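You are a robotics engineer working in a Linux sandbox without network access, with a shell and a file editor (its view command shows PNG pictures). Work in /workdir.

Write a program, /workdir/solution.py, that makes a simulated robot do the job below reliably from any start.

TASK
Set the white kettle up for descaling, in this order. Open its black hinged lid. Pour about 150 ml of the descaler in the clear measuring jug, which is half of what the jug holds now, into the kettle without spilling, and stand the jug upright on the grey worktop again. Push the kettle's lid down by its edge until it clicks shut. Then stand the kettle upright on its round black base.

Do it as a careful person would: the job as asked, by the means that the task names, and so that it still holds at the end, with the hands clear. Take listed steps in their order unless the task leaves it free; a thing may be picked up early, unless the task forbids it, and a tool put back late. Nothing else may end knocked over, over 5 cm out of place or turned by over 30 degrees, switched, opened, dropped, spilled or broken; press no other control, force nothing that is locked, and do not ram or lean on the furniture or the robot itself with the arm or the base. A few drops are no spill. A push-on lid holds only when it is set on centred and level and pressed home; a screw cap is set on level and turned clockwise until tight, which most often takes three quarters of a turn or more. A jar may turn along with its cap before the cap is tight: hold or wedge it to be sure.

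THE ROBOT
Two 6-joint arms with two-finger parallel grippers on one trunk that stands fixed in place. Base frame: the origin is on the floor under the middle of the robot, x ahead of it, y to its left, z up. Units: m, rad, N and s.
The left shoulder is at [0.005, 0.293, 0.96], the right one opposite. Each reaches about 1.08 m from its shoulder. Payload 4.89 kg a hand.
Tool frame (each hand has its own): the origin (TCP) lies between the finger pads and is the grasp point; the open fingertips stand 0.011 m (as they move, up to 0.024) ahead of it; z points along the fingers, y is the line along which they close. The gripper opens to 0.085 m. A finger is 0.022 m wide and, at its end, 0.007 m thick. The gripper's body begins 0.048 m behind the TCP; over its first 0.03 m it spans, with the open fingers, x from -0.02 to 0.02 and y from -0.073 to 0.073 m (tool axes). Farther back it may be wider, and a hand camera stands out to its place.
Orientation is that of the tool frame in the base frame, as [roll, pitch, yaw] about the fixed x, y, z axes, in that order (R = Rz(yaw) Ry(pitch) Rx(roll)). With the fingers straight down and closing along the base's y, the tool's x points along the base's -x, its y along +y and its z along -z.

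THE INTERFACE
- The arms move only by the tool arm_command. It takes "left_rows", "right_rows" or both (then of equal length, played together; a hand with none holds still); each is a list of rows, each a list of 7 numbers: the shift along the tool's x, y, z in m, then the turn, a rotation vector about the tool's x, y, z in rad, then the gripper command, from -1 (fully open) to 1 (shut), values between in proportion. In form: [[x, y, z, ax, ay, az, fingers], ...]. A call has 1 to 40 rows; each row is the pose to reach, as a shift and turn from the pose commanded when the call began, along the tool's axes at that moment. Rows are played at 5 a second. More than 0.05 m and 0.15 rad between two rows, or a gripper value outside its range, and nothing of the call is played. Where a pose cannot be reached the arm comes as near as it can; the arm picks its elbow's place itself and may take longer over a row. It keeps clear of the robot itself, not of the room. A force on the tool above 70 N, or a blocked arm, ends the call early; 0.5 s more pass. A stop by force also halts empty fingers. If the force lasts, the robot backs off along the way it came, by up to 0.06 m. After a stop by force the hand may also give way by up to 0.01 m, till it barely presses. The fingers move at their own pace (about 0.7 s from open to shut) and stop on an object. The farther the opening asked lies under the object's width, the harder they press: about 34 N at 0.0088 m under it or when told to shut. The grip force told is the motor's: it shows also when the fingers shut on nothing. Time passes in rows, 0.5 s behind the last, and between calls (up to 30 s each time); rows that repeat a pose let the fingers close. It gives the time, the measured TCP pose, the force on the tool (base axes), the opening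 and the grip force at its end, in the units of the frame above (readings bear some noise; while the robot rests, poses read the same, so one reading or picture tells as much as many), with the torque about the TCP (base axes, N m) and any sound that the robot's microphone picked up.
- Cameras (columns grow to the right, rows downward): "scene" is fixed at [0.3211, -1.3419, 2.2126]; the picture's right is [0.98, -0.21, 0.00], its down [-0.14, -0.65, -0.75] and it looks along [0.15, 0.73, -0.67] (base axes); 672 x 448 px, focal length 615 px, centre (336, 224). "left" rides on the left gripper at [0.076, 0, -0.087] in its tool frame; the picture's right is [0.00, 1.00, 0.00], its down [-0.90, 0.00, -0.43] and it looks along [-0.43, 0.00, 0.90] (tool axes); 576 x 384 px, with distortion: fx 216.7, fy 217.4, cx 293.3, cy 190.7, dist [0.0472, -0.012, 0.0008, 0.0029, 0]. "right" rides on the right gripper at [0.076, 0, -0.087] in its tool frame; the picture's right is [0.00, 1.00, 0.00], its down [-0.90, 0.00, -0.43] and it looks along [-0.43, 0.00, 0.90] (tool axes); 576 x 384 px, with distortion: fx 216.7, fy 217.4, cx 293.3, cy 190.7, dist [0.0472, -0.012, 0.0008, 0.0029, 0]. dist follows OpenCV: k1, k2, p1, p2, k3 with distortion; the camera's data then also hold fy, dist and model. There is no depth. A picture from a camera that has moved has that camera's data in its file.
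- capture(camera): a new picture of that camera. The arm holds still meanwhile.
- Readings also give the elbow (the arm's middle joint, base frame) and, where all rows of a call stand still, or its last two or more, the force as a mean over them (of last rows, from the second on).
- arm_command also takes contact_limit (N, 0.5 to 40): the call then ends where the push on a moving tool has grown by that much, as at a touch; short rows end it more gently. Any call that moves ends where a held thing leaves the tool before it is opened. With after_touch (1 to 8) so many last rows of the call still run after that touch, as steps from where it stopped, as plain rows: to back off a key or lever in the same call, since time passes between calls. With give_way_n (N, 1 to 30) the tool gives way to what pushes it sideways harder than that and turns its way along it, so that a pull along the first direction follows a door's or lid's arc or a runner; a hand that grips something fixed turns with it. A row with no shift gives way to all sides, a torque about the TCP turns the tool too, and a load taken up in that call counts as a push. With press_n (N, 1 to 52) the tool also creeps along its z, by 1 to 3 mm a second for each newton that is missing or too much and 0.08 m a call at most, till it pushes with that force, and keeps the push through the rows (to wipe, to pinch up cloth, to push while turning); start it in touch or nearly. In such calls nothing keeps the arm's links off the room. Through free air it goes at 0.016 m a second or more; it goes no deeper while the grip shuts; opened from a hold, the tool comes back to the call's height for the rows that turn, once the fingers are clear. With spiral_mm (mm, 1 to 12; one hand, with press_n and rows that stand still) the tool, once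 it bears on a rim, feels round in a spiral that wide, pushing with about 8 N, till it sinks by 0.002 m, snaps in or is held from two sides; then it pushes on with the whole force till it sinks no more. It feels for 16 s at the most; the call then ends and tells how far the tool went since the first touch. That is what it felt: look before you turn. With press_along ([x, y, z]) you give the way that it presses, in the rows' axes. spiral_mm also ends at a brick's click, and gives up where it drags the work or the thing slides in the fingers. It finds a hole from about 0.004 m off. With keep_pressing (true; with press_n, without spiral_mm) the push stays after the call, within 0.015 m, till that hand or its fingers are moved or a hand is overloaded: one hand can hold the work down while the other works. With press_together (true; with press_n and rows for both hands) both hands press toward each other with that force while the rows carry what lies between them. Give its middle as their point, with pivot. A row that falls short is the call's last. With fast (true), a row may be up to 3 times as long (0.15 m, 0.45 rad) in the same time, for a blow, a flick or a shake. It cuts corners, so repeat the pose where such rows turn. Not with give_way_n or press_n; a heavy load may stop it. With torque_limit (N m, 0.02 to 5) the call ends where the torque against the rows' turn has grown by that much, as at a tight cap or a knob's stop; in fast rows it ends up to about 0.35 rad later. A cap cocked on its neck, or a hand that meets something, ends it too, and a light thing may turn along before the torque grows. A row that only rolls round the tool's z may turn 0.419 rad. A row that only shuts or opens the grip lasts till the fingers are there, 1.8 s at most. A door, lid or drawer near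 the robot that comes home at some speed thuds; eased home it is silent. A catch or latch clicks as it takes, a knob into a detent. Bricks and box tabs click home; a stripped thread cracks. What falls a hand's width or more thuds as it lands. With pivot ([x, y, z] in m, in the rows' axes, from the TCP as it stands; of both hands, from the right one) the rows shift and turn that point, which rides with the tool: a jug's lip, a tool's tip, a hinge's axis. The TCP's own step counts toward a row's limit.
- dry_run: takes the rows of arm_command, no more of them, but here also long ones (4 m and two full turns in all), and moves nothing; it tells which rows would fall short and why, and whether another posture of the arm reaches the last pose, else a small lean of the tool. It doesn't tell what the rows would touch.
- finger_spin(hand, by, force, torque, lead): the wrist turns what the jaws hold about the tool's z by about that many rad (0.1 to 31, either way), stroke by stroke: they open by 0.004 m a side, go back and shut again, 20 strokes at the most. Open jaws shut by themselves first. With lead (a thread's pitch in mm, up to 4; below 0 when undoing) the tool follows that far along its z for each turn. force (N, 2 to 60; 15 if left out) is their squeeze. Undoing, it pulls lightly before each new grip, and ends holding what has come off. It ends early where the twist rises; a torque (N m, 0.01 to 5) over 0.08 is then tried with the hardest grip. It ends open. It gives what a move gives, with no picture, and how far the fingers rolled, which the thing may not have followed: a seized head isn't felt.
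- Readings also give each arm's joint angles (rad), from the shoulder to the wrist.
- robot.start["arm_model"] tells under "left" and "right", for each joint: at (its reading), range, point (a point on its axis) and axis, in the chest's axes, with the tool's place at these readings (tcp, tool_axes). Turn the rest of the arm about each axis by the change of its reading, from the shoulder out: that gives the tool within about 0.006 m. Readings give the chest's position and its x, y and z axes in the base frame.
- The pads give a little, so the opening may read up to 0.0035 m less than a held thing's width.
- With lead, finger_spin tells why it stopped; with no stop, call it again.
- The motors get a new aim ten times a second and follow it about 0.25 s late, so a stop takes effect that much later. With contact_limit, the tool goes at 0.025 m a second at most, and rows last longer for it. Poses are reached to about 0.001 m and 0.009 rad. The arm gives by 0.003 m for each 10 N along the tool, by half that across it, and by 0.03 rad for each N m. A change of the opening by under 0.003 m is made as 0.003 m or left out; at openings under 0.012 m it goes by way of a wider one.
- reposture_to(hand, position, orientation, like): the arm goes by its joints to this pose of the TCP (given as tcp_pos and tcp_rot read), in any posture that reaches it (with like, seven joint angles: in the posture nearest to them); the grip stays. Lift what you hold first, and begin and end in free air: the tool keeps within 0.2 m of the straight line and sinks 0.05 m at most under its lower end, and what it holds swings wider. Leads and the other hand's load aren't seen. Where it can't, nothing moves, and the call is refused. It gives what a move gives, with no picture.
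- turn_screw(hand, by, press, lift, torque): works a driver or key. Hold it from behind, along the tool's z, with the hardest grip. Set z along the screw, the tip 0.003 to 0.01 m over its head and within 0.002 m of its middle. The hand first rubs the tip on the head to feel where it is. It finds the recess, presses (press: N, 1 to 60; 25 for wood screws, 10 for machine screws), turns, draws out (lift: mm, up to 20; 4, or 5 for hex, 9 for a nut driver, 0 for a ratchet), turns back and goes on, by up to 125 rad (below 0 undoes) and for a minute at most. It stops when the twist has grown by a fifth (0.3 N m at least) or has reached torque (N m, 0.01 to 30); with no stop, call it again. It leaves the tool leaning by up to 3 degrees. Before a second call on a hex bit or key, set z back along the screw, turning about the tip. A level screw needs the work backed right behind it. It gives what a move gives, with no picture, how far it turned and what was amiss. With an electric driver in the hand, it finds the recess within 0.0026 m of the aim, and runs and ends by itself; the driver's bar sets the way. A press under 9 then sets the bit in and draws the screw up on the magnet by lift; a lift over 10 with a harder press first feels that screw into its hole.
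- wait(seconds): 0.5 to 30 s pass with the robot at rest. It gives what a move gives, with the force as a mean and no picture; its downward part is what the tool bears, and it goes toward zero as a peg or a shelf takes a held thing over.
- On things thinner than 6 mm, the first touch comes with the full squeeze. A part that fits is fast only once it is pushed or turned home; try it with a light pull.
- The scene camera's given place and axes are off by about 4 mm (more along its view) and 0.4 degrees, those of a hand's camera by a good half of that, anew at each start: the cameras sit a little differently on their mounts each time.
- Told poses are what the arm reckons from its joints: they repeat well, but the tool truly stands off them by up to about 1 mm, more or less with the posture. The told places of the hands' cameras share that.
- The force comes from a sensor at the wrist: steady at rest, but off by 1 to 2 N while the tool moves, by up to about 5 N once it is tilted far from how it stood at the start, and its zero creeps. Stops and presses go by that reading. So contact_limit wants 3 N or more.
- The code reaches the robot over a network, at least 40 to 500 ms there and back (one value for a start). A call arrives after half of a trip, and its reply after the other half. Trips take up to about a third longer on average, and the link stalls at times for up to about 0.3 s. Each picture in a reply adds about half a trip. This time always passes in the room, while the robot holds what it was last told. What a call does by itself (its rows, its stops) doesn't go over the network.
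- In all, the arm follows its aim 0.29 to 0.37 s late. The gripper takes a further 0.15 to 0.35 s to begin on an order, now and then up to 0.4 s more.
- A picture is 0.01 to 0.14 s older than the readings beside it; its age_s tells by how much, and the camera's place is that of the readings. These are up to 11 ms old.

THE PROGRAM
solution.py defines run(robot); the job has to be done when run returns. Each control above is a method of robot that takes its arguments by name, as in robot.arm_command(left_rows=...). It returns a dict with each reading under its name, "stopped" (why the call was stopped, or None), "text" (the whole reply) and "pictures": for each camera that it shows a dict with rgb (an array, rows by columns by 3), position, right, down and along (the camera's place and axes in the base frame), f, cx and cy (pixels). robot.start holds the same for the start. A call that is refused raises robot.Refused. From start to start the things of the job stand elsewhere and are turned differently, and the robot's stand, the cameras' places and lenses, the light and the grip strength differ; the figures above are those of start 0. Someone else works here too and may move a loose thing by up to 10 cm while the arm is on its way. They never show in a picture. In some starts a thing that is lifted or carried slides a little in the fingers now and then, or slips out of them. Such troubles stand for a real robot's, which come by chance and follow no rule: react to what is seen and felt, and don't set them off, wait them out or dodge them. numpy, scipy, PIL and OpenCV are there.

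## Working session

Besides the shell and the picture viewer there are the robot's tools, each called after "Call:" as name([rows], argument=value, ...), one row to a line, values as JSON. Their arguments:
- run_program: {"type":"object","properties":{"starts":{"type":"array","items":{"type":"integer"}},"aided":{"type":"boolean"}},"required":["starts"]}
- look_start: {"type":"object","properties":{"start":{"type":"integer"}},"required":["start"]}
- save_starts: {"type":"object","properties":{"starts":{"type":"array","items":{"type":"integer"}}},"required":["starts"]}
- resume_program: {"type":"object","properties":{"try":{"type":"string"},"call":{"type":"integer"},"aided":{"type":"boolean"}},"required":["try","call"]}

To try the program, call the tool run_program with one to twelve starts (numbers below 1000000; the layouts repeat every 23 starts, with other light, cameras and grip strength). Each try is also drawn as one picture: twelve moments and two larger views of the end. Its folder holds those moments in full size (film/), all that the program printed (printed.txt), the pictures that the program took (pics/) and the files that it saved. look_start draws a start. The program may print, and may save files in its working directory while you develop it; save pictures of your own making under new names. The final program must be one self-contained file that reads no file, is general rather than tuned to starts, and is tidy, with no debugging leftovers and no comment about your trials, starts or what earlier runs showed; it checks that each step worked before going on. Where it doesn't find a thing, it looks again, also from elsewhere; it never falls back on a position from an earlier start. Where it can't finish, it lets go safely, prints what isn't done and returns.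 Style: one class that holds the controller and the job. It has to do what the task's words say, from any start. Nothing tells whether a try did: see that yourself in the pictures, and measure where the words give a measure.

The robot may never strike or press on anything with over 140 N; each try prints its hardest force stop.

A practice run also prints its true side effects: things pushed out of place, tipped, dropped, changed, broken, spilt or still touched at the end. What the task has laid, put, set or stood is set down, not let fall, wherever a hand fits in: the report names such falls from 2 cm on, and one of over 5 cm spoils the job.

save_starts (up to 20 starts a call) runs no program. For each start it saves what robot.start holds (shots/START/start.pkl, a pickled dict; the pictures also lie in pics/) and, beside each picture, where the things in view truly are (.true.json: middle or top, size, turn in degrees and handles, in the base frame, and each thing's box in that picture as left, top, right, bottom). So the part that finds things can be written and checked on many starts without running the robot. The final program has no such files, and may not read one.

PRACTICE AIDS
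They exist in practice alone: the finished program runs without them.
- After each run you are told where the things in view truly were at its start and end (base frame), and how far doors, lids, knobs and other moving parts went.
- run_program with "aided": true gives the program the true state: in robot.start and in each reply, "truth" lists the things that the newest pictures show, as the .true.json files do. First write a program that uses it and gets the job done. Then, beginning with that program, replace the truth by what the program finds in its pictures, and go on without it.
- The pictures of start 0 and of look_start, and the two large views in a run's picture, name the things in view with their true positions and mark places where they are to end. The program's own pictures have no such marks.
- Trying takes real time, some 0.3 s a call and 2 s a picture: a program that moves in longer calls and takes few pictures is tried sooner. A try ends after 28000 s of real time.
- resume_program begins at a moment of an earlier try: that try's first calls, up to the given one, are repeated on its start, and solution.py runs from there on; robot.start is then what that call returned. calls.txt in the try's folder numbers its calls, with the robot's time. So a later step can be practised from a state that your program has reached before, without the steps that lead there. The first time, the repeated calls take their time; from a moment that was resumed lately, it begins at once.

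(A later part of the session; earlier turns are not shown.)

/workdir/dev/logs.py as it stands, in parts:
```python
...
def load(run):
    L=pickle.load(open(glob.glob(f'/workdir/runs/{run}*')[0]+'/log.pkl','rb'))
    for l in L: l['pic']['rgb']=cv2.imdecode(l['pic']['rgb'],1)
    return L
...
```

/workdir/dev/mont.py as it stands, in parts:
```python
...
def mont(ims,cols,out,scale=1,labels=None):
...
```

```bash
cd /workdir; cat src/c_motion.py src/d_plan.py
```

```text
    # ---- Motion ----

    def note(self, reply):
        self.readings.update(reply)
        self.heard += "".join(line for line in reply["text"].splitlines() if line.startswith("heard"))
        return reply

    def tool(self, hand):
        rotation = Rotation.from_euler("xyz", self.readings[hand + "_tcp_rot"]).as_matrix()
        return pose(self.readings[hand + "_tcp_pos"], rotation)

    def joints(self, hand):
        return np.delete(self.readings[hand + "_joint angles"], 2)

    def gap(self, hand):
        return self.readings[hand + "_finger_gap"]

    def force(self, hand):
        return np.array(self.readings[hand + "_contact_force"])

    def follow(self, hand, poses, step=0.04, angle=0.13, touch=None):
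        """Moves the tool through poses. With touch (N) it ends at a contact; the result tells whether it did."""
        path = through([self.aim[hand], *poses], step, angle)[1:]
        for part in np.array_split(path, (len(path) + 39) // 40):
            steps = inv(self.aim[hand]) @ part
            rows = np.column_stack([steps[:, :3, 3], Rotation.from_matrix(steps[:, :3, :3]).as_rotvec(),
                                    np.full(len(part), self.fingers[hand])])
            limit = {"contact_limit": touch} if touch else {}
            stopped = self.note(self.robot.arm_command(**{hand + "_rows": rows.tolist()}, **limit))["stopped"]
            if touch and stopped and "as much as was asked" in stopped:
                line = through([self.aim[hand], *part], 0.0005)
                self.aim[hand] = line[np.linalg.norm(line[:, :3, 3] - self.tool(hand)[:3, 3], axis=1).argmin()]
                return True
            distance, twist = apart(part[-1], self.tool(hand))
            self.aim[hand] = part[-1]
            if stopped or distance > 0.015 or twist > 0.15:
                self.aim[hand] = self.tool(hand)
                raise Trouble(f"the {hand} arm didn't get there: {stopped or 'it fell short'}")
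        return False

    def set_gap(self, gap, hand):
        """Sets the opening that the next rows ask for."""
        self.fingers[hand] = float(np.clip(1 - 2 * gap / FULL_GAP, -1, 1))

    def jaws(self, hand, gap):
        self.set_gap(gap, hand)
        self.follow(hand, [self.aim[hand]])

    def pause(self, seconds):
        self.note(self.robot.wait(seconds=seconds))

    def route(self, hand, goal):
        """Tool poses on a free way to the goal, straight in the joints or by way of poses in between."""
        start, end = self.inverse(hand, np.array([self.aim[hand], goal]))
        lift, drop = self.inverse(hand, pose(0.1 * Z) @ np.array([self.aim[hand], goal]))
        rest = self.inverse(hand, self.rest_pose(hand)[None])[0]
        random = np.random.default_rng(0)
        detours = [[], [drop], [lift], [lift, drop], [rest], [lift, rest, drop]]
        detours += [[(start + end) / 2 + random.normal(0, 0.35, 6)] for _ in range(60)]
        detours += [[start + random.normal(0, 0.25, 6), end + random.normal(0, 0.25, 6)] for _ in range(200)]
        options = dict(gap=FULL_GAP, load=self.load.get(hand))
        room = min(self.clearance(hand, np.array([start, end]), **options) - 0.004, 0.025)
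        for detour in detours:
            stops = np.array([start, *detour, end])
            if min(self.slack(stop[None]) for stop in stops[1:]) < 0 or not np.isfinite(start).all():
                continue
            legs = []
            for a, b in zip(stops, stops[1:]):
                tools = self.forward(hand, np.linspace(a, b, 9))[0]
                distance, twist = np.sum([apart(*pair) for pair in zip(tools, tools[1:])], 0)
                legs.append(np.linspace(a, b, 2 + int(max(distance / 0.04, twist / 0.13)))[1:])
            if self.clearance(hand, np.vstack(legs), **options) >= room:
                return self.forward(hand, np.vstack(legs))[0]
        raise Trouble(f"no free way for the {hand} arm")

    def travel(self, hand, goal, gap=FULL_GAP):
        """Takes an empty hand to the goal."""
        self.set_gap(gap, hand)
        if max(apart(self.aim[hand], goal)) > 1e-4:
            self.follow(hand, self.route(hand, goal), 0.049, 0.148)

    @staticmethod
    def rest_pose(hand):
        return frame(np.array([0.32, SIDE[hand] * 0.58, 1.32]), -Z, -X)

    def park(self, hand):
        self.travel(hand, self.rest_pose(hand))

    @staticmethod
    def viewpoint(target, bearing, elevation, distance, roll):
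        """The tool pose whose camera looks at the target from there, keeping it clear of the fingers."""
        sight = -(heading(bearing) * np.cos(elevation) + Z * np.sin(elevation))
        up = turn(sight, roll)[:3, :3] @ (Z * np.cos(elevation) - heading(bearing) * np.sin(elevation))
        return frame(target - distance * sight, sight, up) @ turn(Y, 13 * DEG) @ pose([-0.076, 0, 0.087])

    def plan_view(self, hands, target, bearings, elevations, distances, sights=(), own=None):
        """The hand and tool pose for a picture of the target; earlier choices and a free sight count for more."""
        options = []
        for hand in hands:
            now = self.joints(hand)
            choices = itertools.product(enumerate(bearings), enumerate(elevations), enumerate(distances))
            for (i, bearing), (j, elevation), (k, distance) in choices:
                tools = np.array([self.viewpoint(target, bearing, elevation * DEG, distance, roll)
                                  for roll in np.arange(6) * 60 * DEG])
                cost = 0.5 * i / len(bearings) + 0.2 * j + 0.2 * k
                if len(sights):
                    eye = moved(tools[0], np.array([[0.076, 0, -0.087]]))[0]
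                    balls = self.occupied(OTHER[hand]) if OTHER[hand] in self.load else None
                    cost += 3 * (1 - self.in_sight(eye, sights, own, balls).mean())
                for tool, joints in zip(tools, self.inverse(hand, tools)):
                    way = cost + 0.05 * np.abs(joints - now).max()
                    if self.slack(joints[None]) > 0.05 and 10 - way > self.best(options)[0]:
                        ease = self.ease(hand, [tool], alone=OTHER[hand] not in self.load, gap=FULL_GAP)
                        if ease > 1:
                            options.append((8 + ease - way, (hand, tool)))
        return self.best(options)

    def in_sight(self, eye, points, own=None, balls=None):
        """Which points are not hidden from the eye by the kettle's body or by these balls."""
        free = np.ones(len(points), bool)
        kettle = self.where("kettle") if own is None else own
        if kettle is not None:
            start, ends = moved(inv(kettle), eye[None])[0], moved(inv(kettle), points)
            rays = ends - start + 1e-9
            low, high = np.sort((np.array([[0.0], [0.197]]) - start[2]) / rays[:, 2], axis=0)
            low, high = np.maximum(low, 0), np.minimum(high, 1)
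            nearest = start + rays * np.clip(-(rays[:, :2] @ start[:2]) / dot(rays[:, :2], rays[:, :2]), low, high)[:, None]
            free &= (low >= high) | (np.hypot(nearest[:, 0], nearest[:, 1]) > 0.075 - 0.092 * nearest[:, 2])
        if balls is not None:
            rays, centres = points - eye, balls[0] - eye
            shares = np.clip(rays @ centres.T / dot(rays, rays)[:, None], 0, 1)
            free &= (np.linalg.norm(shares[..., None] * rays[:, None] - centres, axis=-1) > balls[1]).all(1)
        return free

    def where(self, name):
        """A thing's pose, standing or in a hand; None where it isn't known."""
        for hand, (held, grip) in self.load.items():
            if held == name:
                return self.aim[hand] @ grip
        return self.place.get(name)

    def look(self, hands, target, bearings, elevations, distances, sights=()):
        """Takes a hand to a good viewpoint, and gives it with its picture."""
        hand, tool = self.need(self.plan_view(hands, target, bearings, elevations, distances, sights), "look from there")
        if OTHER[hand] not in self.load:
            self.park(OTHER[hand])
        self.travel(hand, tool)
        return hand, self.snap(hand)

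    @staticmethod
    def need(plan, purpose):
        if plan[0] < 0:
            raise Trouble("no way to " + purpose)
        return plan[1]

    # ---- Plans: each gives a score, below zero where there is no way, and the choices that earn it ----

    @staticmethod
    def best(options):
        """The (score, choice) with the highest score."""
        return max(options, key=lambda option: option[0], default=(-1.0, None))

    @staticmethod
    def less(score, cost):
        return score if score < 0 else max(score - cost, 0.0)

    def knob_poses(self, grip):
        """Poses to come in on the lid's knob, to swing it open about the hinge, and to draw back."""
        swing = np.array([self.place["kettle"] @ turn(Y, angle, HINGE) @ grip for angle in np.linspace(0, LID_OPEN - DEG, 24)])
        return through([swing[0] @ BACK, swing[0]], 0.015), swing, through([swing[-1], swing[-1] @ BACK], 0.015)

    def plan_opening(self):
        """The hand and its grip on the knob."""
        options = []
        for bearing, lean in [(0, 20), (0, 35), (45, 35), (-45, 35), (80, 35), (-80, 35)]:
            cost = abs(bearing) / 150 + (lean - 20) / 50
            for hand, flip in itertools.product(HANDS, (-1, 1)):
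                slant = turn(Z, bearing * DEG, KNOB) @ turn(Y, -lean * DEG, KNOB)
                grip = pose(0.002 * Z) @ slant @ frame(KNOB + (0.0075 + lean / 6000) * Z, -Z, flip * X)
                ease = self.ease(hand, np.vstack(self.knob_poses(grip)), gap=0.06, near="kettle")
                options.append((self.less(ease, cost), (hand, grip)))
            if self.best(options)[0] >= 2 - cost:
                break
        return self.best(options)

    def push_poses(self, flip, lean):
        """Poses to come behind the open lid's edge, either side of the knob, to follow the edge down and to press it."""
        def at(angle):
            edge = HINGE + turn(Y, angle)[:3, :3] @ [-0.094, 0, 0.005]
            tool = turn(Y, -15 * DEG + (lean + 15 * DEG) * angle / LID_OPEN) @ frame(np.zeros(3), -Z, flip * X)
            return self.place["kettle"] @ pose(edge + 0.011 * flip * tool[:3, 0] - 0.02 * tool[:3, 2]) @ tool
        arc = np.array([at(angle) for angle in np.linspace(LID_OPEN, 7 * DEG, 20)])
        behind = pose(0.022 * self.place["kettle"][:3, 0]) @ arc[0]
        return through([pose(0.04 * Z) @ behind, behind, arc[0]], 0.015), arc, through([arc[-1], at(-5 * DEG)], 0.004)

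    def plan_shutting(self):
        """The hand, its flip and its lean behind the lid."""
        return self.best((self.less(self.ease(hand, np.vstack(self.push_poses(flip, lean * DEG)), gap=0.04, near="kettle"),
                                    abs(lean - 10) / 100), (hand, flip, lean * DEG))
                         for hand, flip, lean in itertools.product(HANDS, (-1, 1), (10, -15)))

    def pouring(self, side, tilt):
        """The jug's pose at a tilt, pouring into the kettle from the given compass side."""
        reach = np.interp(tilt / DEG, [0, 42], [0.115, 0.015])
        height = np.interp(tilt / DEG, [42, 68], [0.255, 0.23])
        x, y = self.place["kettle"][:2, 3]
        return standing(x, y, side) @ pose([reach, 0, height]) @ turn(Y, -tilt) @ pose(-JUG_LIP)

    def round_kettle(self, start, goal, bulge, extra_turn):
        """Upright poses of a carried thing from start to goal, on a curve round the kettle."""
        centre = self.place["kettle"][:3, 3] * [1, 1, 0]
        a, b, share = start[:3, 3] - centre, goal[:3, 3] - centre, np.linspace(0, 1, 17)
        bearing = np.arctan2(a[1], a[0])
        bearings = bearing + share * wrap(np.arctan2(b[1], b[0]) - bearing)
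        radii = np.hypot(*a[:2]) * (1 - share) + np.hypot(*b[:2]) * share + bulge * np.sin(np.pi * share)
        points = centre + heading(bearings) * radii[:, None] + np.outer(a[2] * (1 - share) + b[2] * share, Z)
        yaws = yaw_of(start) + share * (wrap(yaw_of(goal) - yaw_of(start)) + extra_turn)
        return np.array([pose(point) @ turn(Z, yaw) for point, yaw in zip(points, yaws)])

    def plan_jug_carry(self, hand, grip, start, goal):
        """The jug's poses between two places in the air."""
        long_way = -2 * np.pi * np.sign(wrap(yaw_of(goal) - yaw_of(start)))
        options = []
        for extra_turn, bulge in itertools.product((0, long_way), (0, 0.05, 0.1)):
            path = self.round_kettle(start, goal, bulge, extra_turn)
            ease = self.ease(hand, path @ grip, gap=0.05, load=("jug", inv(grip)))
            options.append((self.less(ease, bulge + 0.05 * abs(extra_turn)), path))
            if ease > 1.8:
                break
        return self.best(options)

    def plan_pouring_side(self, hand, grip, start):
        """The side of the kettle from which the jug, now in the air at start, is poured."""
        spout, options, found = yaw_of(self.place["kettle"]) + np.pi, [], (-1.0, None)
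        for side in spout + np.arange(-105, 106, 15) * DEG:
            poses = [self.pouring(side, tilt) @ grip for tilt in np.linspace(0, 74 * DEG, 12)]
            ease = self.ease(hand, poses, gap=0.05, near="kettle", load=("jug", inv(grip)))
            cost = 0.5 * np.linalg.norm(self.pouring(side, 0)[:2, 3] - start[:2, 3]) + 0.1 * abs(side - spout)
            options.append((self.less(ease, cost), ease, cost, side))
        for hope, ease, cost, side in sorted(options, reverse=True):
            if hope > found[0]:
                carry, _ = self.plan_jug_carry(hand, grip, start, self.pouring(side, 0))
                found = self.best([found, (self.less(min(ease, carry), cost), side)])
        return found

    def plan_pouring(self):
        """The hand and its grip on the jug: one finger inside the back wall, the other outside the handle."""
        jug, options = self.place["jug"], []
        for hand, flip in itertools.product(HANDS, (1, -1)):
            grip = frame(np.array([0.08, 0, 0.12]), -Z, flip * Y)
            ease = self.ease(hand, through([jug @ grip, JUG_LIFT @ jug @ grip]), gap=0.07, near="jug")
            if ease > self.best(options)[0]:
                options.append((min(ease, self.plan_pouring_side(hand, grip, JUG_LIFT @ jug)[0]), (hand, grip)))
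        return self.best(options)

    def kettle_path(self, start, spin):
        """Poses of the kettle from where it is, low over the worktop, to above its base, turned by spin."""
        a, b = start[:2, 3], self.place["base"][:2, 3]
        return np.array([standing(*(a + (b - a) * share), yaw_of(start) + spin * min(1, 1.25 * share), KETTLE_LIFT)
                         for share in np.linspace(0, 1, 11)])

    def plan_kettle_spin(self, hand, grip, start):
        """The turn with which the kettle in this grip is carried to its base."""
        found = -1.0, None
        for spin in sorted(np.arange(-160, 161, 20) * DEG, key=abs):
            cost = 0.15 * abs(spin)
            if 2 - cost > found[0]:
                path = self.kettle_path(start, spin)
                ease = self.ease(hand, path @ grip, gap=0.045, near="base", load=("kettle", inv(grip)))
                if ease - cost > found[0]:
                    seated = pose((BASE_SEAT - KETTLE_LIFT) * Z) @ path[-1]
                    with self.supposing(kettle=seated):
                        leave = self.ease(hand, through([seated @ grip, seated @ grip @ BACK]), gap=0.064, near="kettle")
                    found = self.best([found, (self.less(min(ease, leave), cost), spin)])
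        return found

    def plan_carrying(self):
        """The hand and its grip on the kettle: jaws rolled across the handle's bar, so that their edges take the weight."""
        kettle, options = self.place["kettle"], []
        for slant, hand, way, flip in itertools.product(SLANTS, HANDS, (1, -1), (1, -1)):
            along, up = way * Y * np.cos(slant) - Z * np.sin(slant), Z * np.cos(slant) + way * Y * np.sin(slant)
            grip = frame(np.array([KETTLE_BAR, 0, 0.12]) + 0.003 * along, along, flip * (up * np.cos(JAW_ROLL) + X * np.sin(JAW_ROLL)))
            ease = self.ease(hand, through([kettle @ grip @ BACK, kettle @ grip]), gap=0.064, near="kettle")
            if ease > self.best(options)[0]:
                options.append((min(ease, self.plan_kettle_spin(hand, grip, kettle)[0]), (hand, grip)))
        return self.best(options)

    def plan_sliding(self, path):
        """The hand and its grip on the handle's top with which the kettle is slid along these poses."""
        options = []
        for hand, flip in itertools.product(HANDS, (1,) if self.lid else (1, -1)):
            bar = np.array([0.098, 0, 0.185])
            grip = turn(Y, 30 * DEG if self.lid else 0, bar) @ frame(bar, -Z, flip * X)
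            ease = self.ease(hand, path @ grip, gap=0.05, near="base", load=("kettle", inv(grip)))
            for end in path[0], path[-1]:
                with self.supposing(kettle=end):
                    ease = ease if ease < 0 else min(ease, self.ease(hand, [end @ grip @ BACK], gap=0.05, near="kettle"))
            options.append((ease, (hand, grip)))
        return self.best(options)

    def plan_shift(self, steps):
        """Poses along which to slide the kettle so that the steps, given as (plan, lid angle), become easy."""
        kettle, (x, y) = self.place["kettle"], self.corner

        def rate(place, bar):
            score = 2.0
            for plan, lid in steps:
                if score > bar:
                    with self.supposing(kettle=place, lid=lid):
                        score = min(score, plan()[0])
            return score

        found = rate(kettle, -1), None
        shifts = [np.zeros(3)] + [length * heading(bearing * DEG) for length in (0.05, 0.1, 0.15) for bearing in range(0, 360, 60)]
        moves = [(0.2 + 0.12 * abs(spin) + 3 * np.linalg.norm(shift), spin, tuple(shift))
                 for spin in np.arange(-180, 181, 20) * DEG for shift in shifts]
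        for cost, spin, shift in sorted(moves)[1:]:
            goal = kettle[:3, 3] + shift
            if found[0] > 0.9 or found[0] > 2 - cost:
                break
            if any(shift) and not (goal[0] > x + 0.08 and goal[1] > y + 0.08 and np.linalg.norm(goal - self.place["base"][:3, 3]) > 0.23):
                continue
            path = np.array([pose(share * np.array(shift)) @ kettle @ turn(Z, share * spin) for share in np.linspace(0, 1, 13)])
            slide = self.plan_sliding(path)[0]
            if slide >= 0:
                found = self.best([found, (self.less(min(slide + 1, rate(path[-1], max(found[0], 0) + cost)), cost), path)])
        return found
```

```bash
cd /workdir; cat src/f_job.py
```

```text
    # ---- Looking ----

    def survey(self):
        """Looks over the worktop from one place after another until everything not in a hand is found."""
        hands = [hand for hand in HANDS if hand not in self.load]
        names = [name for name in ("kettle", "base", "jug") if name not in [held for held, _ in self.load.values()]]
        views = []
        for count, (x, y, bearing) in enumerate([(0.52, -0.1, -140), (0.5, 0.14, 140), (0.7, -0.08, -110),
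                                                 (0.6, 0.05, 100), (0.5, -0.05, 180), (0.62, 0.1, -160)], 1):
            hand = hands[0] if bearing < 0 else hands[-1]
            try:
                views.append(self.look([hand], np.array([x, y, 1.0]), (bearing + np.array([0, 30, -30, 60, -60])) * DEG,
                                       (65, 78) if count < 3 else (52, 65, 78), (0.42, 0.47))[1])
            except Trouble as trouble:
                print("Skipping a view:", trouble)
            if len(views) >= 3 and self.find_corner(views) and all(self.search(name, views) for name in names):
                return
        raise Trouble("not everything is to be seen")

    def inspect(self, name, hand):
        """Looks at a standing thing from above and aside, and confirms its place."""
        place = self.place[name]
        bearings = yaw_of(place) + np.array([110, -110, 80, -80, 140, -140, 180, 40, -40]) * DEG
        height, elevations, distances = {"kettle": (0.17, (58, 72), (0.27, 0.33)), "jug": (0.06, (55, 70), (0.27, 0.33))}[name]
        target, sights = place[:3, 3] + height * Z, moved(place, ring(0.055, 0.05, 6)) if name == "jug" else ()
        hands = [hand] if self.plan_view([hand], target, bearings, elevations, distances, sights)[0] > 8 else HANDS
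        _, view = self.look(hands, target, bearings, elevations, distances, sights)
        self.confirm(name, [view])
        return view

    def watch(self, hand, tools, target, bearings, elevations, sights):
        """Brings the free hand's camera to bear on the target, clear of where the working hand will go."""
        self.reserved = {hand: self.inverse(hand, np.asarray(tools))}
        plan = self.plan_view([OTHER[hand]], target, bearings, elevations, (0.32, 0.4), sights)
        self.reserved = {}
        self.travel(*self.need(plan, "watch the work"))
        return self.snap(OTHER[hand])

    # ---- Handling ----

    def reach_for(self, hand, name, way, gap):
        """Goes to the first pose of way(), confirms the thing's place from there, and feels along the rest."""
        self.park(OTHER[hand])
        self.travel(hand, way()[0], gap)
        self.confirm(name, [self.snap(hand)])
        self.follow(hand, way()[:1])
        if self.follow(hand, way(), 0.016, touch=6):
            raise Trouble(f"the hand met something on its way to the {name}")

    def take(self, hand, name, grip, gap, widths):
        """Grips a standing thing; the opening must then lie within widths."""
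        self.reach_for(hand, name, lambda: [self.place[name] @ grip @ BACK, self.place[name] @ grip], gap)
        self.jaws(hand, 0)
        if not widths[0] < self.gap(hand) < widths[1]:
            raise Trouble(f"the grip on the {name} isn't right")

    def let_go(self, hand, gap):
        """Opens the fingers and draws the hand back along them."""
        self.jaws(hand, gap)
        self.load.pop(hand, None)
        if self.follow(hand, [self.aim[hand] @ BACK], 0.016, touch=6):
            raise Trouble("the hand caught on something as it drew back")

    def carry(self, hand, places, step=0.025, angle=0.1, touch=None):
        """Moves the held thing through these poses of its own."""
        return self.follow(hand, np.asarray(places) @ inv(self.load[hand][1]), step, angle, touch)

    def set_down(self, hand, place):
        """Lowers the held thing on to the place till it is borne, and lets go."""
        name = self.load[hand][0]
        self.carry(hand, [pose(0.016 * Z) @ place], 0.015)
        if not self.carry(hand, [pose(-0.025 * Z) @ place], 0.004, touch=8 if name == "kettle" else 4):
            raise Trouble(f"the {name} isn't borne by anything")
        self.place[name] = place
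        self.let_go(hand, 0.064 if name == "kettle" else 0.07)

    def make_easy(self, *steps):
        """Slides or turns the kettle where the steps, given as (plan, lid angle), are awkward as it stands."""
        _, path = self.plan_shift(steps)
        if path is not None:
            hand, grip = self.need(self.plan_sliding(path), "slide the kettle")
            self.take(hand, "kettle", grip, 0.05, (0.012, 0.034))
            self.follow(hand, self.place["kettle"] @ inv(path[0]) @ path @ grip, 0.008, 0.06)
            self.place["kettle"] = self.aim[hand] @ inv(grip)
            self.let_go(hand, 0.05)
            self.inspect("kettle", hand)

    def put_jug_back(self, hand):
        """Stands the held jug where it stood, or else as near to there as there is room."""
        grip, home, (x, y) = inv(self.load[hand][1]), self.place["jug"], self.corner
        start = standing(*self.where("jug")[:2, 3], yaw_of(self.where("jug")), JUG_LIFT[2, 3])
        shifts = [np.zeros(3)] + [length * heading(bearing * DEG) for length in (0.04, 0.08, 0.14) for bearing in range(0, 360, 45)]
        options = []
        for cost, shift, spin in sorted((8 * np.linalg.norm(shift) + 0.3 * abs(spin), tuple(shift), spin)
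                                        for shift in shifts for spin in np.arange(-3, 4) * 50 * DEG):
            goal = standing(*(home[:2, 3] + shift[:2]), yaw_of(home) + spin)
            if self.best(options)[0] > 1.2 - cost:
                break
            if any(shift) and not (goal[0, 3] > x + 0.075 and y + 0.075 < goal[1, 3] < y + WORKTOP_WIDTH - 0.075):
                continue
            ease = self.ease(hand, through([goal @ grip, JUG_LIFT @ goal @ grip]), gap=0.07, load=self.load[hand])
            if ease >= 0:
                carry, path = self.plan_jug_carry(hand, grip, start, JUG_LIFT @ goal)
                options.append((self.less(min(ease, carry), cost), (path, goal)))
        path, goal = self.need(self.best(options), "put the jug back")
        self.carry(hand, [*path, pose(0.04 * Z) @ goal])
        self.confirm("jug", [self.snap(hand)], strict=False)
        self.set_down(hand, goal)

    def recover(self):
        """Sets down whatever is held, and frees the hands."""
        for hand in HANDS:
            if hand in self.load and self.gap(hand) < 0.012:
                del self.load[hand]
        for hand, (name, _) in list(self.load.items()):
            if name == "jug":
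                self.upright(hand)
                with contextlib.suppress(Trouble):
                    self.survey()
                self.park(OTHER[hand])
                self.put_jug_back(hand)
            else:
                now, home = self.where("kettle"), self.place["kettle"]
                self.park(OTHER[hand])
                self.carry(hand, [standing(*place[:2, 3], yaw_of(place), KETTLE_LIFT) for place in (now, home)], 0.02, 0.08)
                self.set_down(hand, home)
        for hand in HANDS:
            if self.clearance(hand, self.joints(hand)[None], gap=FULL_GAP, alone=True) < 0.015:
                self.let_go(hand, min(max(self.gap(hand) + 0.022, 0.05), 0.07))

    # ---- Pouring ----

    @staticmethod
    def volume(tilt=0.0, level=None):
        """Millilitres in the upright jug at a level, or the most that it keeps at a tilt."""
        heights = np.linspace(JUG_FLOOR, JUG_LIP[2], 284)
        radii = JUG_INSIDE + JUG_FLARE * heights
        if level is None:
            cut = np.clip((JUG_LIP[0] + (JUG_LIP[2] - heights) / np.tan(tilt)) / radii, -1, 1)
        else:
            cut = np.where(heights < level, 1.0, -1.0)
        return 1e6 * np.sum(radii ** 2 * (np.arccos(-cut) + cut * np.sqrt(1 - cut ** 2))) * (heights[1] - heights[0])

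    def brim_tilt(self, millilitres):
        """The tilt at which this much comes up to the jug's lip."""
        tilts = np.linspace(80, 30, 51) * DEG
        return np.interp(millilitres, [self.volume(tilt) for tilt in tilts], tilts)

    def tip(self, hand, side, tilt, angle=0.08):
        now = tilt_of(self.where("jug"))
        self.carry(hand, [self.pouring(side, a) for a in np.linspace(now, tilt, 2 + int(abs(tilt - now) / angle))[1:]], 0.03, 0.13)

    def upright(self, hand):
        """Tips the held jug back and away from the kettle."""
        if tilt_of(self.where("jug")) > 15 * DEG:
            self.tip(hand, yaw_of(self.where("jug")), 0.0, 0.11)

    def weigh(self, hand):
        """The time, and the lift on the resting hand in millilitres of descaler."""
        self.pause(0.5)
        return self.readings["time"], self.readings[hand + "_mean force"][2] * 1000 / 9.81

    def meter(self, hand, side, wanted):
        """Tips the jug by small steps until the wanted total is poured.

        The wrist weighs truly only while the arm rests, so what runs out during a step is reckoned
        from the flow before and after it.
        """
        left = self.full - self.poured
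        tilt, limit = self.brim_tilt(left) - 3 * DEG, min(self.brim_tilt(self.full - wanted) + 8 * DEG, 77 * DEG)
        flow, last = 0.0, None
        while tilt < limit:
            self.tip(hand, side, tilt)
            rest, before, earlier = [self.weigh(hand), self.weigh(hand)], self.poured, flow
            while True:
                rest.append(self.weigh(hand))
                times, lifts = np.array(rest).T
                first, flow = np.polyfit(times[:4], lifts[:4], 1)[0], np.polyfit(times[-4:], lifts[-4:], 1)[0]
                if before == 0 and lifts[-1] - lifts[0] < 4:
                    flow = 0.0
                    break
                unseen = (0.4 * earlier + 0.65 * first) * (times[0] - last if last else 2.0)
                self.poured = before + lifts[-1] - lifts[0] + max(unseen, 0)
                if self.poured + 1.7 * flow >= wanted - 1:
                    self.poured += 1.2 * flow
                    return
                if len(rest) >= 5 and flow < (3.5 if wanted - self.poured > 15 else 1.2) or len(rest) > 20:
                    break
            last = times[-1]
            tilt += np.clip((wanted - self.poured) / 20, 1.0, 2.5) * DEG
        raise Trouble("too little runs out of the jug")

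    # ---- The job ----

    def open_lid(self):
        if self.lid:
            return
        self.make_easy((self.plan_opening, 0), (self.plan_shutting, LID_OPEN), (self.plan_carrying, 0), (self.plan_pouring, LID_OPEN))
        hand, grip = self.need(self.plan_opening(), "open the lid")
        self.take(hand, "kettle", grip, 0.05, (0.014, 0.032))
        self.follow(hand, self.knob_poses(grip)[1], 0.02, 0.08)
        self.lid = LID_OPEN
        self.let_go(hand, 0.05)
        self.inspect("kettle", hand)
        if not self.lid:
            raise Trouble("the lid didn't stay open")

    def pour(self):
        """Pours the measure, which lies between the 150 ml asked for and half of the jug's fill where those differ."""
        if self.full and self.poured > self.measure() - 12:
            return
        self.open_lid()
        self.make_easy((self.plan_pouring, LID_OPEN))
        hand, _ = self.need(self.plan_pouring(), "pour")
        view = self.inspect("jug", hand)
        self.full = self.full or self.gauge([view])
        hand, grip = self.need(self.plan_pouring(), "pour")
        self.take(hand, "jug", grip, 0.07, (0.04, 0.058))
        self.load[hand] = "jug", inv(grip)
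        self.carry(hand, [pose(0.02 * Z) @ self.place["jug"]], 0.007)
        self.confirm("jug", [self.snap(hand)])
        start = JUG_LIFT @ self.place["jug"]
        side = self.need(self.plan_pouring_side(hand, grip, start), "pour")
        self.carry(hand, self.need(self.plan_jug_carry(hand, grip, start, self.pouring(side, 0)), "carry the jug"))

        sweep = [self.pouring(side, tilt) @ grip for tilt in np.linspace(0, 74 * DEG, 5)]
        jug, kettle = self.pouring(side, 30 * DEG), self.place["kettle"]
        sights = np.vstack([moved(kettle, ring(0.06, 0.2, 8)), moved(jug, ring(0.055, 0.07, 4))])
        bearings = side + np.array([90, -90, 65, -65, 115, -115, 40, -40, 140, -140, 0, 180]) * DEG
        self.confirm("kettle", [self.watch(hand, sweep, sights.mean(0) - 0.02 * Z, bearings, (30, 42, 18, 55), sights)])
        self.tip(hand, side, 30 * DEG)
        view = self.snap(OTHER[hand])
        self.confirm("jug", [view, self.snap(hand)])
        self.confirm("kettle", [view])
        if not self.lid:
            raise Trouble("the lid fell shut")
        self.meter(hand, side, self.measure())
        self.upright(hand)
        self.park(OTHER[hand])
        self.put_jug_back(hand)

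    def measure(self):
        return np.sqrt(150 * self.full / 2)

    def check_pour(self):
        """Sees that the jug stands upright and that its level has sunk by the measure."""
        self.pour()
        view = self.inspect("jug", min(HANDS, key=lambda hand: apart(self.aim[hand], self.place["jug"])[0]))
        seen = self.full - self.gauge([view])
        print(f"Of {self.full:.0f} ml, {self.poured:.0f} ml were poured by weight and {seen:.0f} ml by the level.")

    def shut_lid(self):
        if not self.lid:
            return
        self.make_easy((self.plan_shutting, LID_OPEN))
        hand, flip, lean = self.need(self.plan_shutting(), "shut the lid")
        self.reach_for(hand, "kettle", lambda: self.push_poses(flip, lean)[0][:-1], 0.04)
        _, arc, press = self.push_poses(flip, lean)
        self.heard = ""
        self.follow(hand, arc, 0.012)
        pressed = self.follow(hand, press, touch=8)
        self.lid = 0.0
        self.follow(hand, [pose(0.08 * Z) @ self.aim[hand]])
        self.inspect("kettle", hand)
        if self.lid or not (pressed or "click" in self.heard):
            raise Trouble("the lid didn't shut")

    def seated(self):
        offset = self.place["kettle"][:2, 3] - self.place["base"][:2, 3]
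        return np.linalg.norm(offset) < 0.012 and tilt_of(self.place["kettle"]) < 2.5 * DEG

    def seat_kettle(self):
        self.shut_lid()
        if self.seated():
            return
        self.make_easy((self.plan_carrying, 0))
        hand, grip = self.need(self.plan_carrying(), "carry the kettle")
        self.take(hand, "kettle", grip, 0.064, (0.022, 0.052))
        self.load[hand] = "kettle", inv(grip)
        start, base = self.place["kettle"], self.place["base"]
        spin = self.need(self.plan_kettle_spin(hand, grip, start), "carry the kettle")
        path = self.kettle_path(start, spin)
        self.carry(hand, path[:1], 0.008)

        sweep = [*(path[::2] @ grip), path[-1] @ grip @ BACK]
        sights = moved(base, np.vstack([ring(0.088, 0.02, 8), ring(0.06, 0.12, 3), ring(0.06, 0.24, 3)]))
        bearings = -SIDE[hand] * np.array([110, 90, 130, 150, 170, 190, 70]) * DEG
        view = self.watch(hand, sweep, base[:3, 3] + [-0.05, 0, 0.11], bearings, (32, 45, 58), sights)
        self.confirm("kettle", [view, self.snap(hand)])
        self.confirm("base", [view], strict=False)
        self.carry(hand, self.kettle_path(start, spin), 0.02, 0.08)
        for _ in range(3):
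            view = self.snap(OTHER[hand])
            self.confirm("kettle", [view, self.snap(hand)])
            self.confirm("base", [view])
            above = self.kettle_path(start, spin)[-1]
            distance, twist = apart(self.where("kettle"), above)
            self.carry(hand, [above], 0.008, 0.04)
            if distance < 0.008 and twist < 4 * DEG:
                break
        self.set_down(hand, pose((BASE_SEAT - KETTLE_LIFT) * Z) @ above)
        view = self.snap(OTHER[hand])
        self.confirm("kettle", [view, self.snap(hand)])
        self.confirm("base", [view])
        if not self.seated() or self.lid:
            raise Trouble("the kettle doesn't sit on its base with the lid shut")

    def insist(self, step):
        """Tries a step, and after any trouble frees the hands, looks afresh and tries again."""
        for attempt in range(5):
            try:
                if attempt:
                    self.recover()
                if attempt or not self.place:
                    self.survey()
                step()
                return True
            except (Trouble, self.robot.Refused) as trouble:
                print(f"Trouble at {self.readings['time']:.0f} s: {trouble}.")
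        return False

    def run(self):
        steps = [("opening the lid", self.open_lid), ("pouring the descaler", self.check_pour),
                 ("shutting the lid", self.shut_lid), ("standing the kettle on its base", self.seat_kettle)]
        while steps and self.insist(steps[0][1]):
            steps.pop(0)
        for action in [self.recover] * bool(steps) + [lambda: self.park("right"), lambda: self.park("left")]:
            with contextlib.suppress(Trouble, self.robot.Refused):
                action()
        print("Not done: " + ", ".join(name for name, _ in steps) + "." if steps else "Done.")


def run(robot):
    KettleJob(robot).run()
```

```bash
cd /workdir; cat dev/aid.py dev/logs.py dev/geo.py dev/mk.sh dev/mont.py; cat dev/mock.py
```

```text
import pickle,time
def kabsch(A,B):
    A=np.array(A,float);B=np.array(B,float);a,b=A.mean(0),B.mean(0);U,_,V=np.linalg.svd((B-b).T@(A-a));R=U@np.diag([1,1,np.linalg.det(U@V)])@V;return pose(b-R@a,R)
def true_pose(t,name):
    if name=='base':
        b=t['kettle base'];p=b.get('top') or b['centre'];return standing(p[0],p[1],0)
    if name=='jug':
        j=t['measuring jug'];c=np.array(j['centre']);y=j['yaw']*DEG
        if j['tilt']==0 and j['foot_top_z'][0]<0.912:
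            p=c-0.0145*heading(y);return standing(p[0],p[1],y)
        d=unit(np.array(j['handles'][0])-c);side=unit(np.cross(Z,d));R=np.stack([d,side,np.cross(d,side)],1)@turn(Y,np.arctan2(0.0075,0.081))[:3,:3]
        return pose(c-R@[0.0145,0,0.0725],R)
    k=t['kettle'];l=t['kettle lid'];y=k['yaw']*DEG
    if k['tilt']==0 and k['foot_top_z'][0]<0.912:
        p=np.array(k['centre'])-0.0285*heading(y);return standing(p[0],p[1],y)
    A=[(0.0285,0,0.098),(0.1225,0,0.113),HINGE,HINGE+0.1*Y];B=[k['centre'],k['handles'][0],l['pivot'],np.array(l['pivot'])+0.1*unit(np.array(l['axis']))]
    if abs(l['now'])<1: A.append((-0.016,0,0.222));B.append(l['handles'][0])
    return kabsch(A,B)
class Dev(KettleJob):
    """records pictures with the truth"""
    def __init__(s,robot):
        s.truth={};s.log=[];s.tag='';super().__init__(robot);s.note(robot.start)
    def note(s,r):
        for t in r.get('truth') or []: s.truth[t['name']]=t
        return super().note(r)
    def record(s,cam,pic):
        pic={**pic,'rgb':cv2.imencode('.png',pic['rgb'])[1]}
        s.log.append(dict(tag=s.tag,cam=cam,pic=pic,truth=dict(s.truth),fresh=[t['name'] for t in s.readings.get('truth') or []],readings={k:v for k,v in s.readings.items() if k not in('pictures','truth','arm_model','text')},
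            place=dict(s.place),load=dict(s.load),lid=s.lid,corner=s.corner))
    def save(s): pickle.dump(s.log,open('log.pkl','wb'))
class Aided(Dev):
    mock=False;dump=False
    def snap(s,cam):
        import sys;s.tag='/'.join(sys._getframe(k).f_code.co_name for k in(3,2,1))
        p=s.note(s.robot.capture(camera=cam))['pictures'][cam];s.record(cam,p);return p
    def find_corner(s,views):
        s.corner=s.corner0;return True
    def search(s,name,views):
        if not(s.mock and name in s.place):
            s.place[name]=true_pose(s.truth,name);s.lid=LID_OPEN if s.truth['kettle lid']['now']>40 else 0.
        return True
    def confirm(s,name,views,strict=True):
        if s.mock: return True
        T=true_pose(s.truth,name);D=inv(s.where(name))@T;d,a=apart(T,s.where(name))
        held=[h for h in s.load if s.load[h][0]==name]
        if d>0.004 or (a>2*DEG and name!='base'): print(s.tag.split('/')[-1][:5],name[0],'held'*len(held),np.round(D[:3,3]*1000).astype(int),np.round(Rotation.from_matrix(D[:3,:3]).as_rotvec()/DEG).astype(int),*['%.1f/%.0f'%(s.gap(h)*1000,s.readings[h+'_gripper_force']) for h in held])
        if held:
            if name=='jug':
                E=inv(s.aim[held[0]])@T;G=s.load[held[0]][1];T=s.aim[held[0]]@G
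            s.load[held[0]]=name,inv(s.aim[held[0]])@T
        else:
            if d>0.02: raise Trouble('moved '+name)
            s.place[name]=T
        if name=='kettle': s.lid=LID_OPEN if s.truth['kettle lid']['now']>40 else 0.
        return True
    def gauge(s,views): return 290.-s.poured
    def weigh(s,hand):
        t,w=super().weigh(hand)
        if s.mock:
            s.w=getattr(s,'w',0);s.w+=max(0,290-s.w-s.volume(tilt_of(s.where('jug'))))*0.13;w=s.w
        s.W.append((t,w,tilt_of(s.where('jug'))/DEG,tilt_of(true_pose(s.truth,'jug'))/DEG,s.poured));return t,w
    def save(s):
        pickle.dump(s.W,open('weights.pkl','wb'));super().save()
def dump_jug(s):
    """practice only: empties the jug on the worktop, so that the report tells what was left in it"""
    s.survey();jug=s.place['jug'];hand='left'
    _,grip=s.best((s.ease(hand,through([jug@g,JUG_LIFT@jug@g]),gap=0.07,near='jug'),g) for g in[frame(np.array([0.08,0,0.12]),-Z,f*Y) for f in(1,-1)])
    s.take(hand,'jug',grip,0.07,(0.04,0.058));s.load[hand]='jug',inv(grip);s.carry(hand,[JUG_LIFT@jug])
    def arc(y): return [standing(0.5,0.15,y)@pose([0,0,0.25])@turn(Y,-t)@pose(-JUG_LIP) for t in np.linspace(0,100*DEG,14)]
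    _,P=s.best((s.ease(hand,through(np.array([JUG_LIFT@jug]+arc(y))@grip),gap=0.05,load=s.load[hand]),arc(y)) for y in np.arange(0,360,15)*DEG)
    s.carry(hand,P);s.pause(8)
def run(robot):
    s=Aided(robot);s.W=[];s.mock=type(robot).__name__=='Mock';w=s.truth['sink unit worktop']['top'];s.corner0=(w[0]-0.298,w[1]-0.286)
    for c,p in robot.start['pictures'].items(): s.tag='start';s.record(c,p)
    try:
        s.run()
        if DUMP: dump_jug(s)
    finally: s.save()
DUMP=False
import sys,pickle,glob,numpy as np,cv2
sys.path.insert(0,'/workdir/dev')
from mont import mont
def load(run):
    L=pickle.load(open(glob.glob(f'/workdir/runs/{run}*')[0]+'/log.pkl','rb'))
    for l in L: l['pic']['rgb']=cv2.imdecode(l['pic']['rgb'],1)
    return L
if __name__=='__main__':
    L=[l for l in load(sys.argv[1]) if l['tag'].startswith(tuple(sys.argv[2].split(',')))]
    mont([l['pic']['rgb'] for l in L],int(sys.argv[3]),'/workdir/dev/o.png',float(sys.argv[4]),[l['tag']+' '+l['cam'][0] for l in L])
import numpy as np,cv2,pickle,sys
sys.path.insert(0,'/workdir/dev')
from mont import mont
from base import *
def project(pic,P):
    P=np.asarray(P,float);d=P-pic['position']
    z=d@pic['along'];x=d@pic['right']/z;y=d@pic['down']/z
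    if 'dist' in pic:
        k1,k2,p1,p2,k3=pic['dist'];r2=np.minimum(x*x+y*y,4);g=1+r2*(k1+r2*(k2+r2*k3))
        x,y=x*g+2*p1*x*y+p2*(r2+2*x*x),y*g+p1*(r2+2*y*y)+2*p2*x*y
    return np.stack([pic['f']*x+pic['cx'],pic.get('fy',pic['f'])*y+pic['cy']],-1)
def ray(pic,uv):
    K=np.array([[pic['f'],0,pic['cx']],[0,pic.get('fy',pic['f']),pic['cy']],[0,0,1]])
    xy=cv2.undistortPoints(np.array(uv,float).reshape(-1,1,2),K,np.array(pic.get('dist',np.zeros(5))))[:,0]
    d=xy[:,:1]*pic['right']+xy[:,1:]*pic['down']+pic['along'];return d/np.linalg.norm(d,axis=1,keepdims=True)
def rect(pic,o,a,b,ar,br,res=0.0004,grid=0.02):
    A=np.arange(ar[0],ar[1],res);B=np.arange(br[1],br[0],-res)
    P=o+A[None,:,None]*a+B[:,None,None]*b
    uv=project(pic,P).astype(np.float32)
    im=cv2.remap(pic['rgb'],uv[...,0],uv[...,1],cv2.INTER_CUBIC)
    if grid:
        ov=im.copy()
        for g in np.arange(np.ceil(ar[0]/grid)*grid,ar[1],grid):
            x=int(round((g-ar[0])/res));cv2.line(ov,(x,0),(x,len(B)),(0,255,255),1);cv2.putText(im,'%d'%round(g*1000),(x+1,len(B)-4),0,0.4,(255,0,0),1);cv2.putText(ov,'%d'%round(g*1000),(x+1,len(B)-4),0,0.4,(255,0,0),1)
        for g in np.arange(np.ceil(br[0]/grid)*grid,br[1],grid):
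            y=int(round((br[1]-g)/res));cv2.line(ov,(0,y),(len(A),y),(0,255,255),1);cv2.putText(im,'%d'%round(g*1000),(1,y-2),0,0.4,(255,0,0),1);cv2.putText(ov,'%d'%round(g*1000),(1,y-2),0,0.4,(255,0,0),1)
        im=cv2.addWeighted(im,0.7,ov,0.3,0)
    return im
def load(run): return {l['tag']:l for l in pickle.load(open(f'/workdir/runs/{run}/log.pkl','rb'))}
#!/bin/bash
# build solution.py from the parts and the named dev files
cd /workdir; cat src/*.py > solution.py; for f in "$@"; do cat dev/$f.py >> solution.py; done; python3 -c "import ast;ast.parse(open('solution.py').read())"
import sys,pickle,numpy as np,cv2
def mont(ims,cols,out,scale=1,labels=None):
    ims=[cv2.resize(np.ascontiguousarray(i),None,fx=scale,fy=scale,interpolation=cv2.INTER_CUBIC if scale>1 else cv2.INTER_AREA) for i in ims]
    h=max(i.shape[0] for i in ims);w=max(i.shape[1] for i in ims)
    M=np.zeros((h*((len(ims)+cols-1)//cols),w*cols,3),np.uint8)
    for k,i in enumerate(ims):
        y,x=(k//cols)*h,(k%cols)*w
        M[y:y+i.shape[0],x:x+i.shape[1]]=i
        if labels: cv2.putText(M,str(labels[k]),(x+4,y+14),0,0.5,(255,255,0),1)
    cv2.imwrite(out,M[...,::-1])
if __name__=='__main__':
    L=pickle.load(open(sys.argv[1]+'/log.pkl','rb'))
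    pre=sys.argv[2] if len(sys.argv)>2 else ''
    L=[l for l in L if l['tag'].startswith(pre)]
    mont([l['pic']['rgb'] for l in L],int(sys.argv[3]) if len(sys.argv)>3 else 3,'/workdir/dev/o.png',float(sys.argv[4]) if len(sys.argv)>4 else 1,[l['tag'] for l in L])
"""kinematic stand-in for the robot, to catch logic errors and planning gaps offline"""
import sys,json,pickle,time,numpy as np
ns={'__name__':'sol'};exec(compile(open('/workdir/solution.py').read(),'solution.py','exec'),ns);globals().update({k:v for k,v in ns.items() if not k.startswith('__')})
class Mock:
    Refused=ValueError
    def __init__(m,s):
        m.start=pickle.load(open(f'/workdir/shots/{s}/start.pkl','rb'));m.T={}
        for c in['left','right','scene']:
            for t in json.load(open(f'/workdir/shots/{s}/pics/000_{c}.true.json'))['things']: m.T[t['name']]={**m.T.get(t['name'],{}),**t}
        m.start['truth']=list(m.T.values());m.r={k:v for k,v in m.start.items() if k!='pictures'}
        m.P={h:pose(m.r[h+'_tcp_pos'],Rotation.from_euler('xyz',m.r[h+'_tcp_rot']).as_matrix()) for h in HANDS};m.n=0
    def reply(m,dt,**kw):
        m.n+=1;m.r['time']+=dt
        for h in HANDS:
            m.r[h+'_tcp_pos']=m.P[h][:3,3].tolist();m.r[h+'_tcp_rot']=Rotation.from_matrix(m.P[h][:3,:3]).as_euler('xyz').tolist()
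            m.r[h+'_joint angles']=np.insert(KettleJob.inverse(h,m.P[h][None])[0],2,0).tolist();m.r[h+'_mean force']=[0,0,0]
        return {**m.r,**kw}
    def arm_command(m,contact_limit=None,**kw):
        for h in HANDS:
            rows=np.array(kw.get(h+'_rows',[]))
            if len(rows):
                Ts=[m.P[h]]+[m.P[h]@pose(r[:3],Rotation.from_rotvec(r[3:6]).as_matrix()) for r in rows];assert len(rows)<=40
                for a,b in zip(Ts,Ts[1:]): d,t=apart(a,b);assert d<=0.05 and t<=0.15,(d,t)
                n=len(rows);g=(1-rows[-1,6])/2*0.0853;was=m.r[h+'_finger_gap']
                m.r[h+'_finger_gap']=g if g>0 else {50:0.0235,70:0.049,64:0.035}.get(round(was*1000),was)
                if contact_limit in(4,8): m.P[h]=Ts[int(n*0.4)];return m.reply(2,stopped='as much as was asked')
                m.P[h]=Ts[-1]
        return m.reply(0.2*n+0.9)
    def wait(m,seconds): return m.reply(seconds)
    def capture(m,camera): return m.reply(0.2,pictures={camera:m.start['pictures'][camera]})
if __name__=='__main__':
    for s in map(int,sys.argv[1:]):
        print(s,end=': ');m=Mock(s);t=time.time();ns['run'](m);print('  sim %.0f calls %d cpu %.1f'%(m.r['time'],m.n,time.time()-t))
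```

```bash
cd /workdir; python3 - <<'E'
import sys;sys.path.insert(0,'dev')
from logs import load
for r in ['018_start0','018_start3']:
    L=load(r)
    for i,l in enumerate(L): print(r,i,l['tag'],l['cam'],round(l['readings']['time']),l['fresh'] if i<0 else '',list(l['load']))
E
python3 - <<'E'
import sys;sys.path.insert(0,'/workdir/dev')
from logs import load
from mont import mont
L=load('018_start0')
mont([l['pic']['rgb'] for l in L[3:15]],3,'/workdir/dev/o.png',1,[str(i+3)+l['tag']+' '+l['cam'][0] for i,l in enumerate(L[3:15])])
E
```

```text
018_start0 0 start scene 0  []
018_start0 1 start right 0  []
018_start0 2 start left 0  []
018_start0 3 survey/look/snap right 5  []
018_start0 4 survey/look/snap left 11  []
018_start0 5 survey/look/snap right 18  []
018_start0 6 take/reach_for/snap right 21  []
018_start0 7 inspect/look/snap right 38  []
018_start0 8 take/reach_for/snap right 44  []
018_start0 9 inspect/look/snap right 67  []
018_start0 10 inspect/look/snap left 75  []
018_start0 11 take/reach_for/snap left 78  []
018_start0 12 check_pour/pour/snap left 87  ['left']
018_start0 13 pour/watch/snap right 97  ['left']
018_start0 14 check_pour/pour/snap right 100  ['left']
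018_start0 15 check_pour/pour/snap left 100  ['left']
018_start0 16 pour/put_jug_back/snap left 156  ['left']
018_start0 17 inspect/look/snap left 168  []
018_start0 18 shut_lid/reach_for/snap right 175  []
018_start0 19 inspect/look/snap right 190  []
018_start0 20 take/reach_for/snap right 199  []
018_start0 21 seat_kettle/watch/snap left 213  ['right']
018_start0 22 insist/seat_kettle/snap right 213  ['right']
018_start0 23 insist/seat_kettle/snap left 219  ['right']
018_start0 24 insist/seat_kettle/snap right 219  ['right']
018_start0 25 insist/seat_kettle/snap left 229  []
018_start0 26 insist/seat_kettle/snap right 229  []
018_start0 27 survey/look/snap right 243  []
018_start0 28 survey/look/snap left 250  []
018_start0 29 survey/look/snap right 257  []
018_start0 30 take/reach_for/snap left 263  []
018_start3 0 start scene 0  []
018_start3 1 start right 0  []
018_start3 2 start left 0  []
018_start3 3 survey/look/snap right 5  []
018_start3 4 survey/look/snap left 11  []
018_start3 5 survey/look/snap right 18  []
018_start3 6 take/reach_for/snap right 26  []
018_start3 7 inspect/look/snap right 48  []
018_start3 8 inspect/look/snap right 51  []
018_start3 9 take/reach_for/snap right 57  []
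018_start3 10 check_pour/pour/snap right 66  ['right']
018_start3 11 pour/watch/snap left 79  ['right']
018_start3 12 check_pour/pour/snap left 81  ['right']
018_start3 13 check_pour/pour/snap right 81  ['right']
018_start3 14 pour/put_jug_back/snap right 146  ['right']
018_start3 15 inspect/look/snap right 159  []
018_start3 16 shut_lid/reach_for/snap right 164  []
018_start3 17 inspect/look/snap right 178  []
018_start3 18 take/reach_for/snap right 185  []
018_start3 19 seat_kettle/watch/snap left 199  ['right']
018_start3 20 insist/seat_kettle/snap right 199  ['right']
018_start3 21 insist/seat_kettle/snap left 205  ['right']
018_start3 22 insist/seat_kettle/snap right 205  ['right']
018_start3 23 insist/seat_kettle/snap left 216  []
018_start3 24 insist/seat_kettle/snap right 216  []
018_start3 25 survey/look/snap right 229  []
018_start3 26 survey/look/snap left 236  []
018_start3 27 survey/look/snap right 243  []
018_start3 28 take/reach_for/snap left 252  []
```

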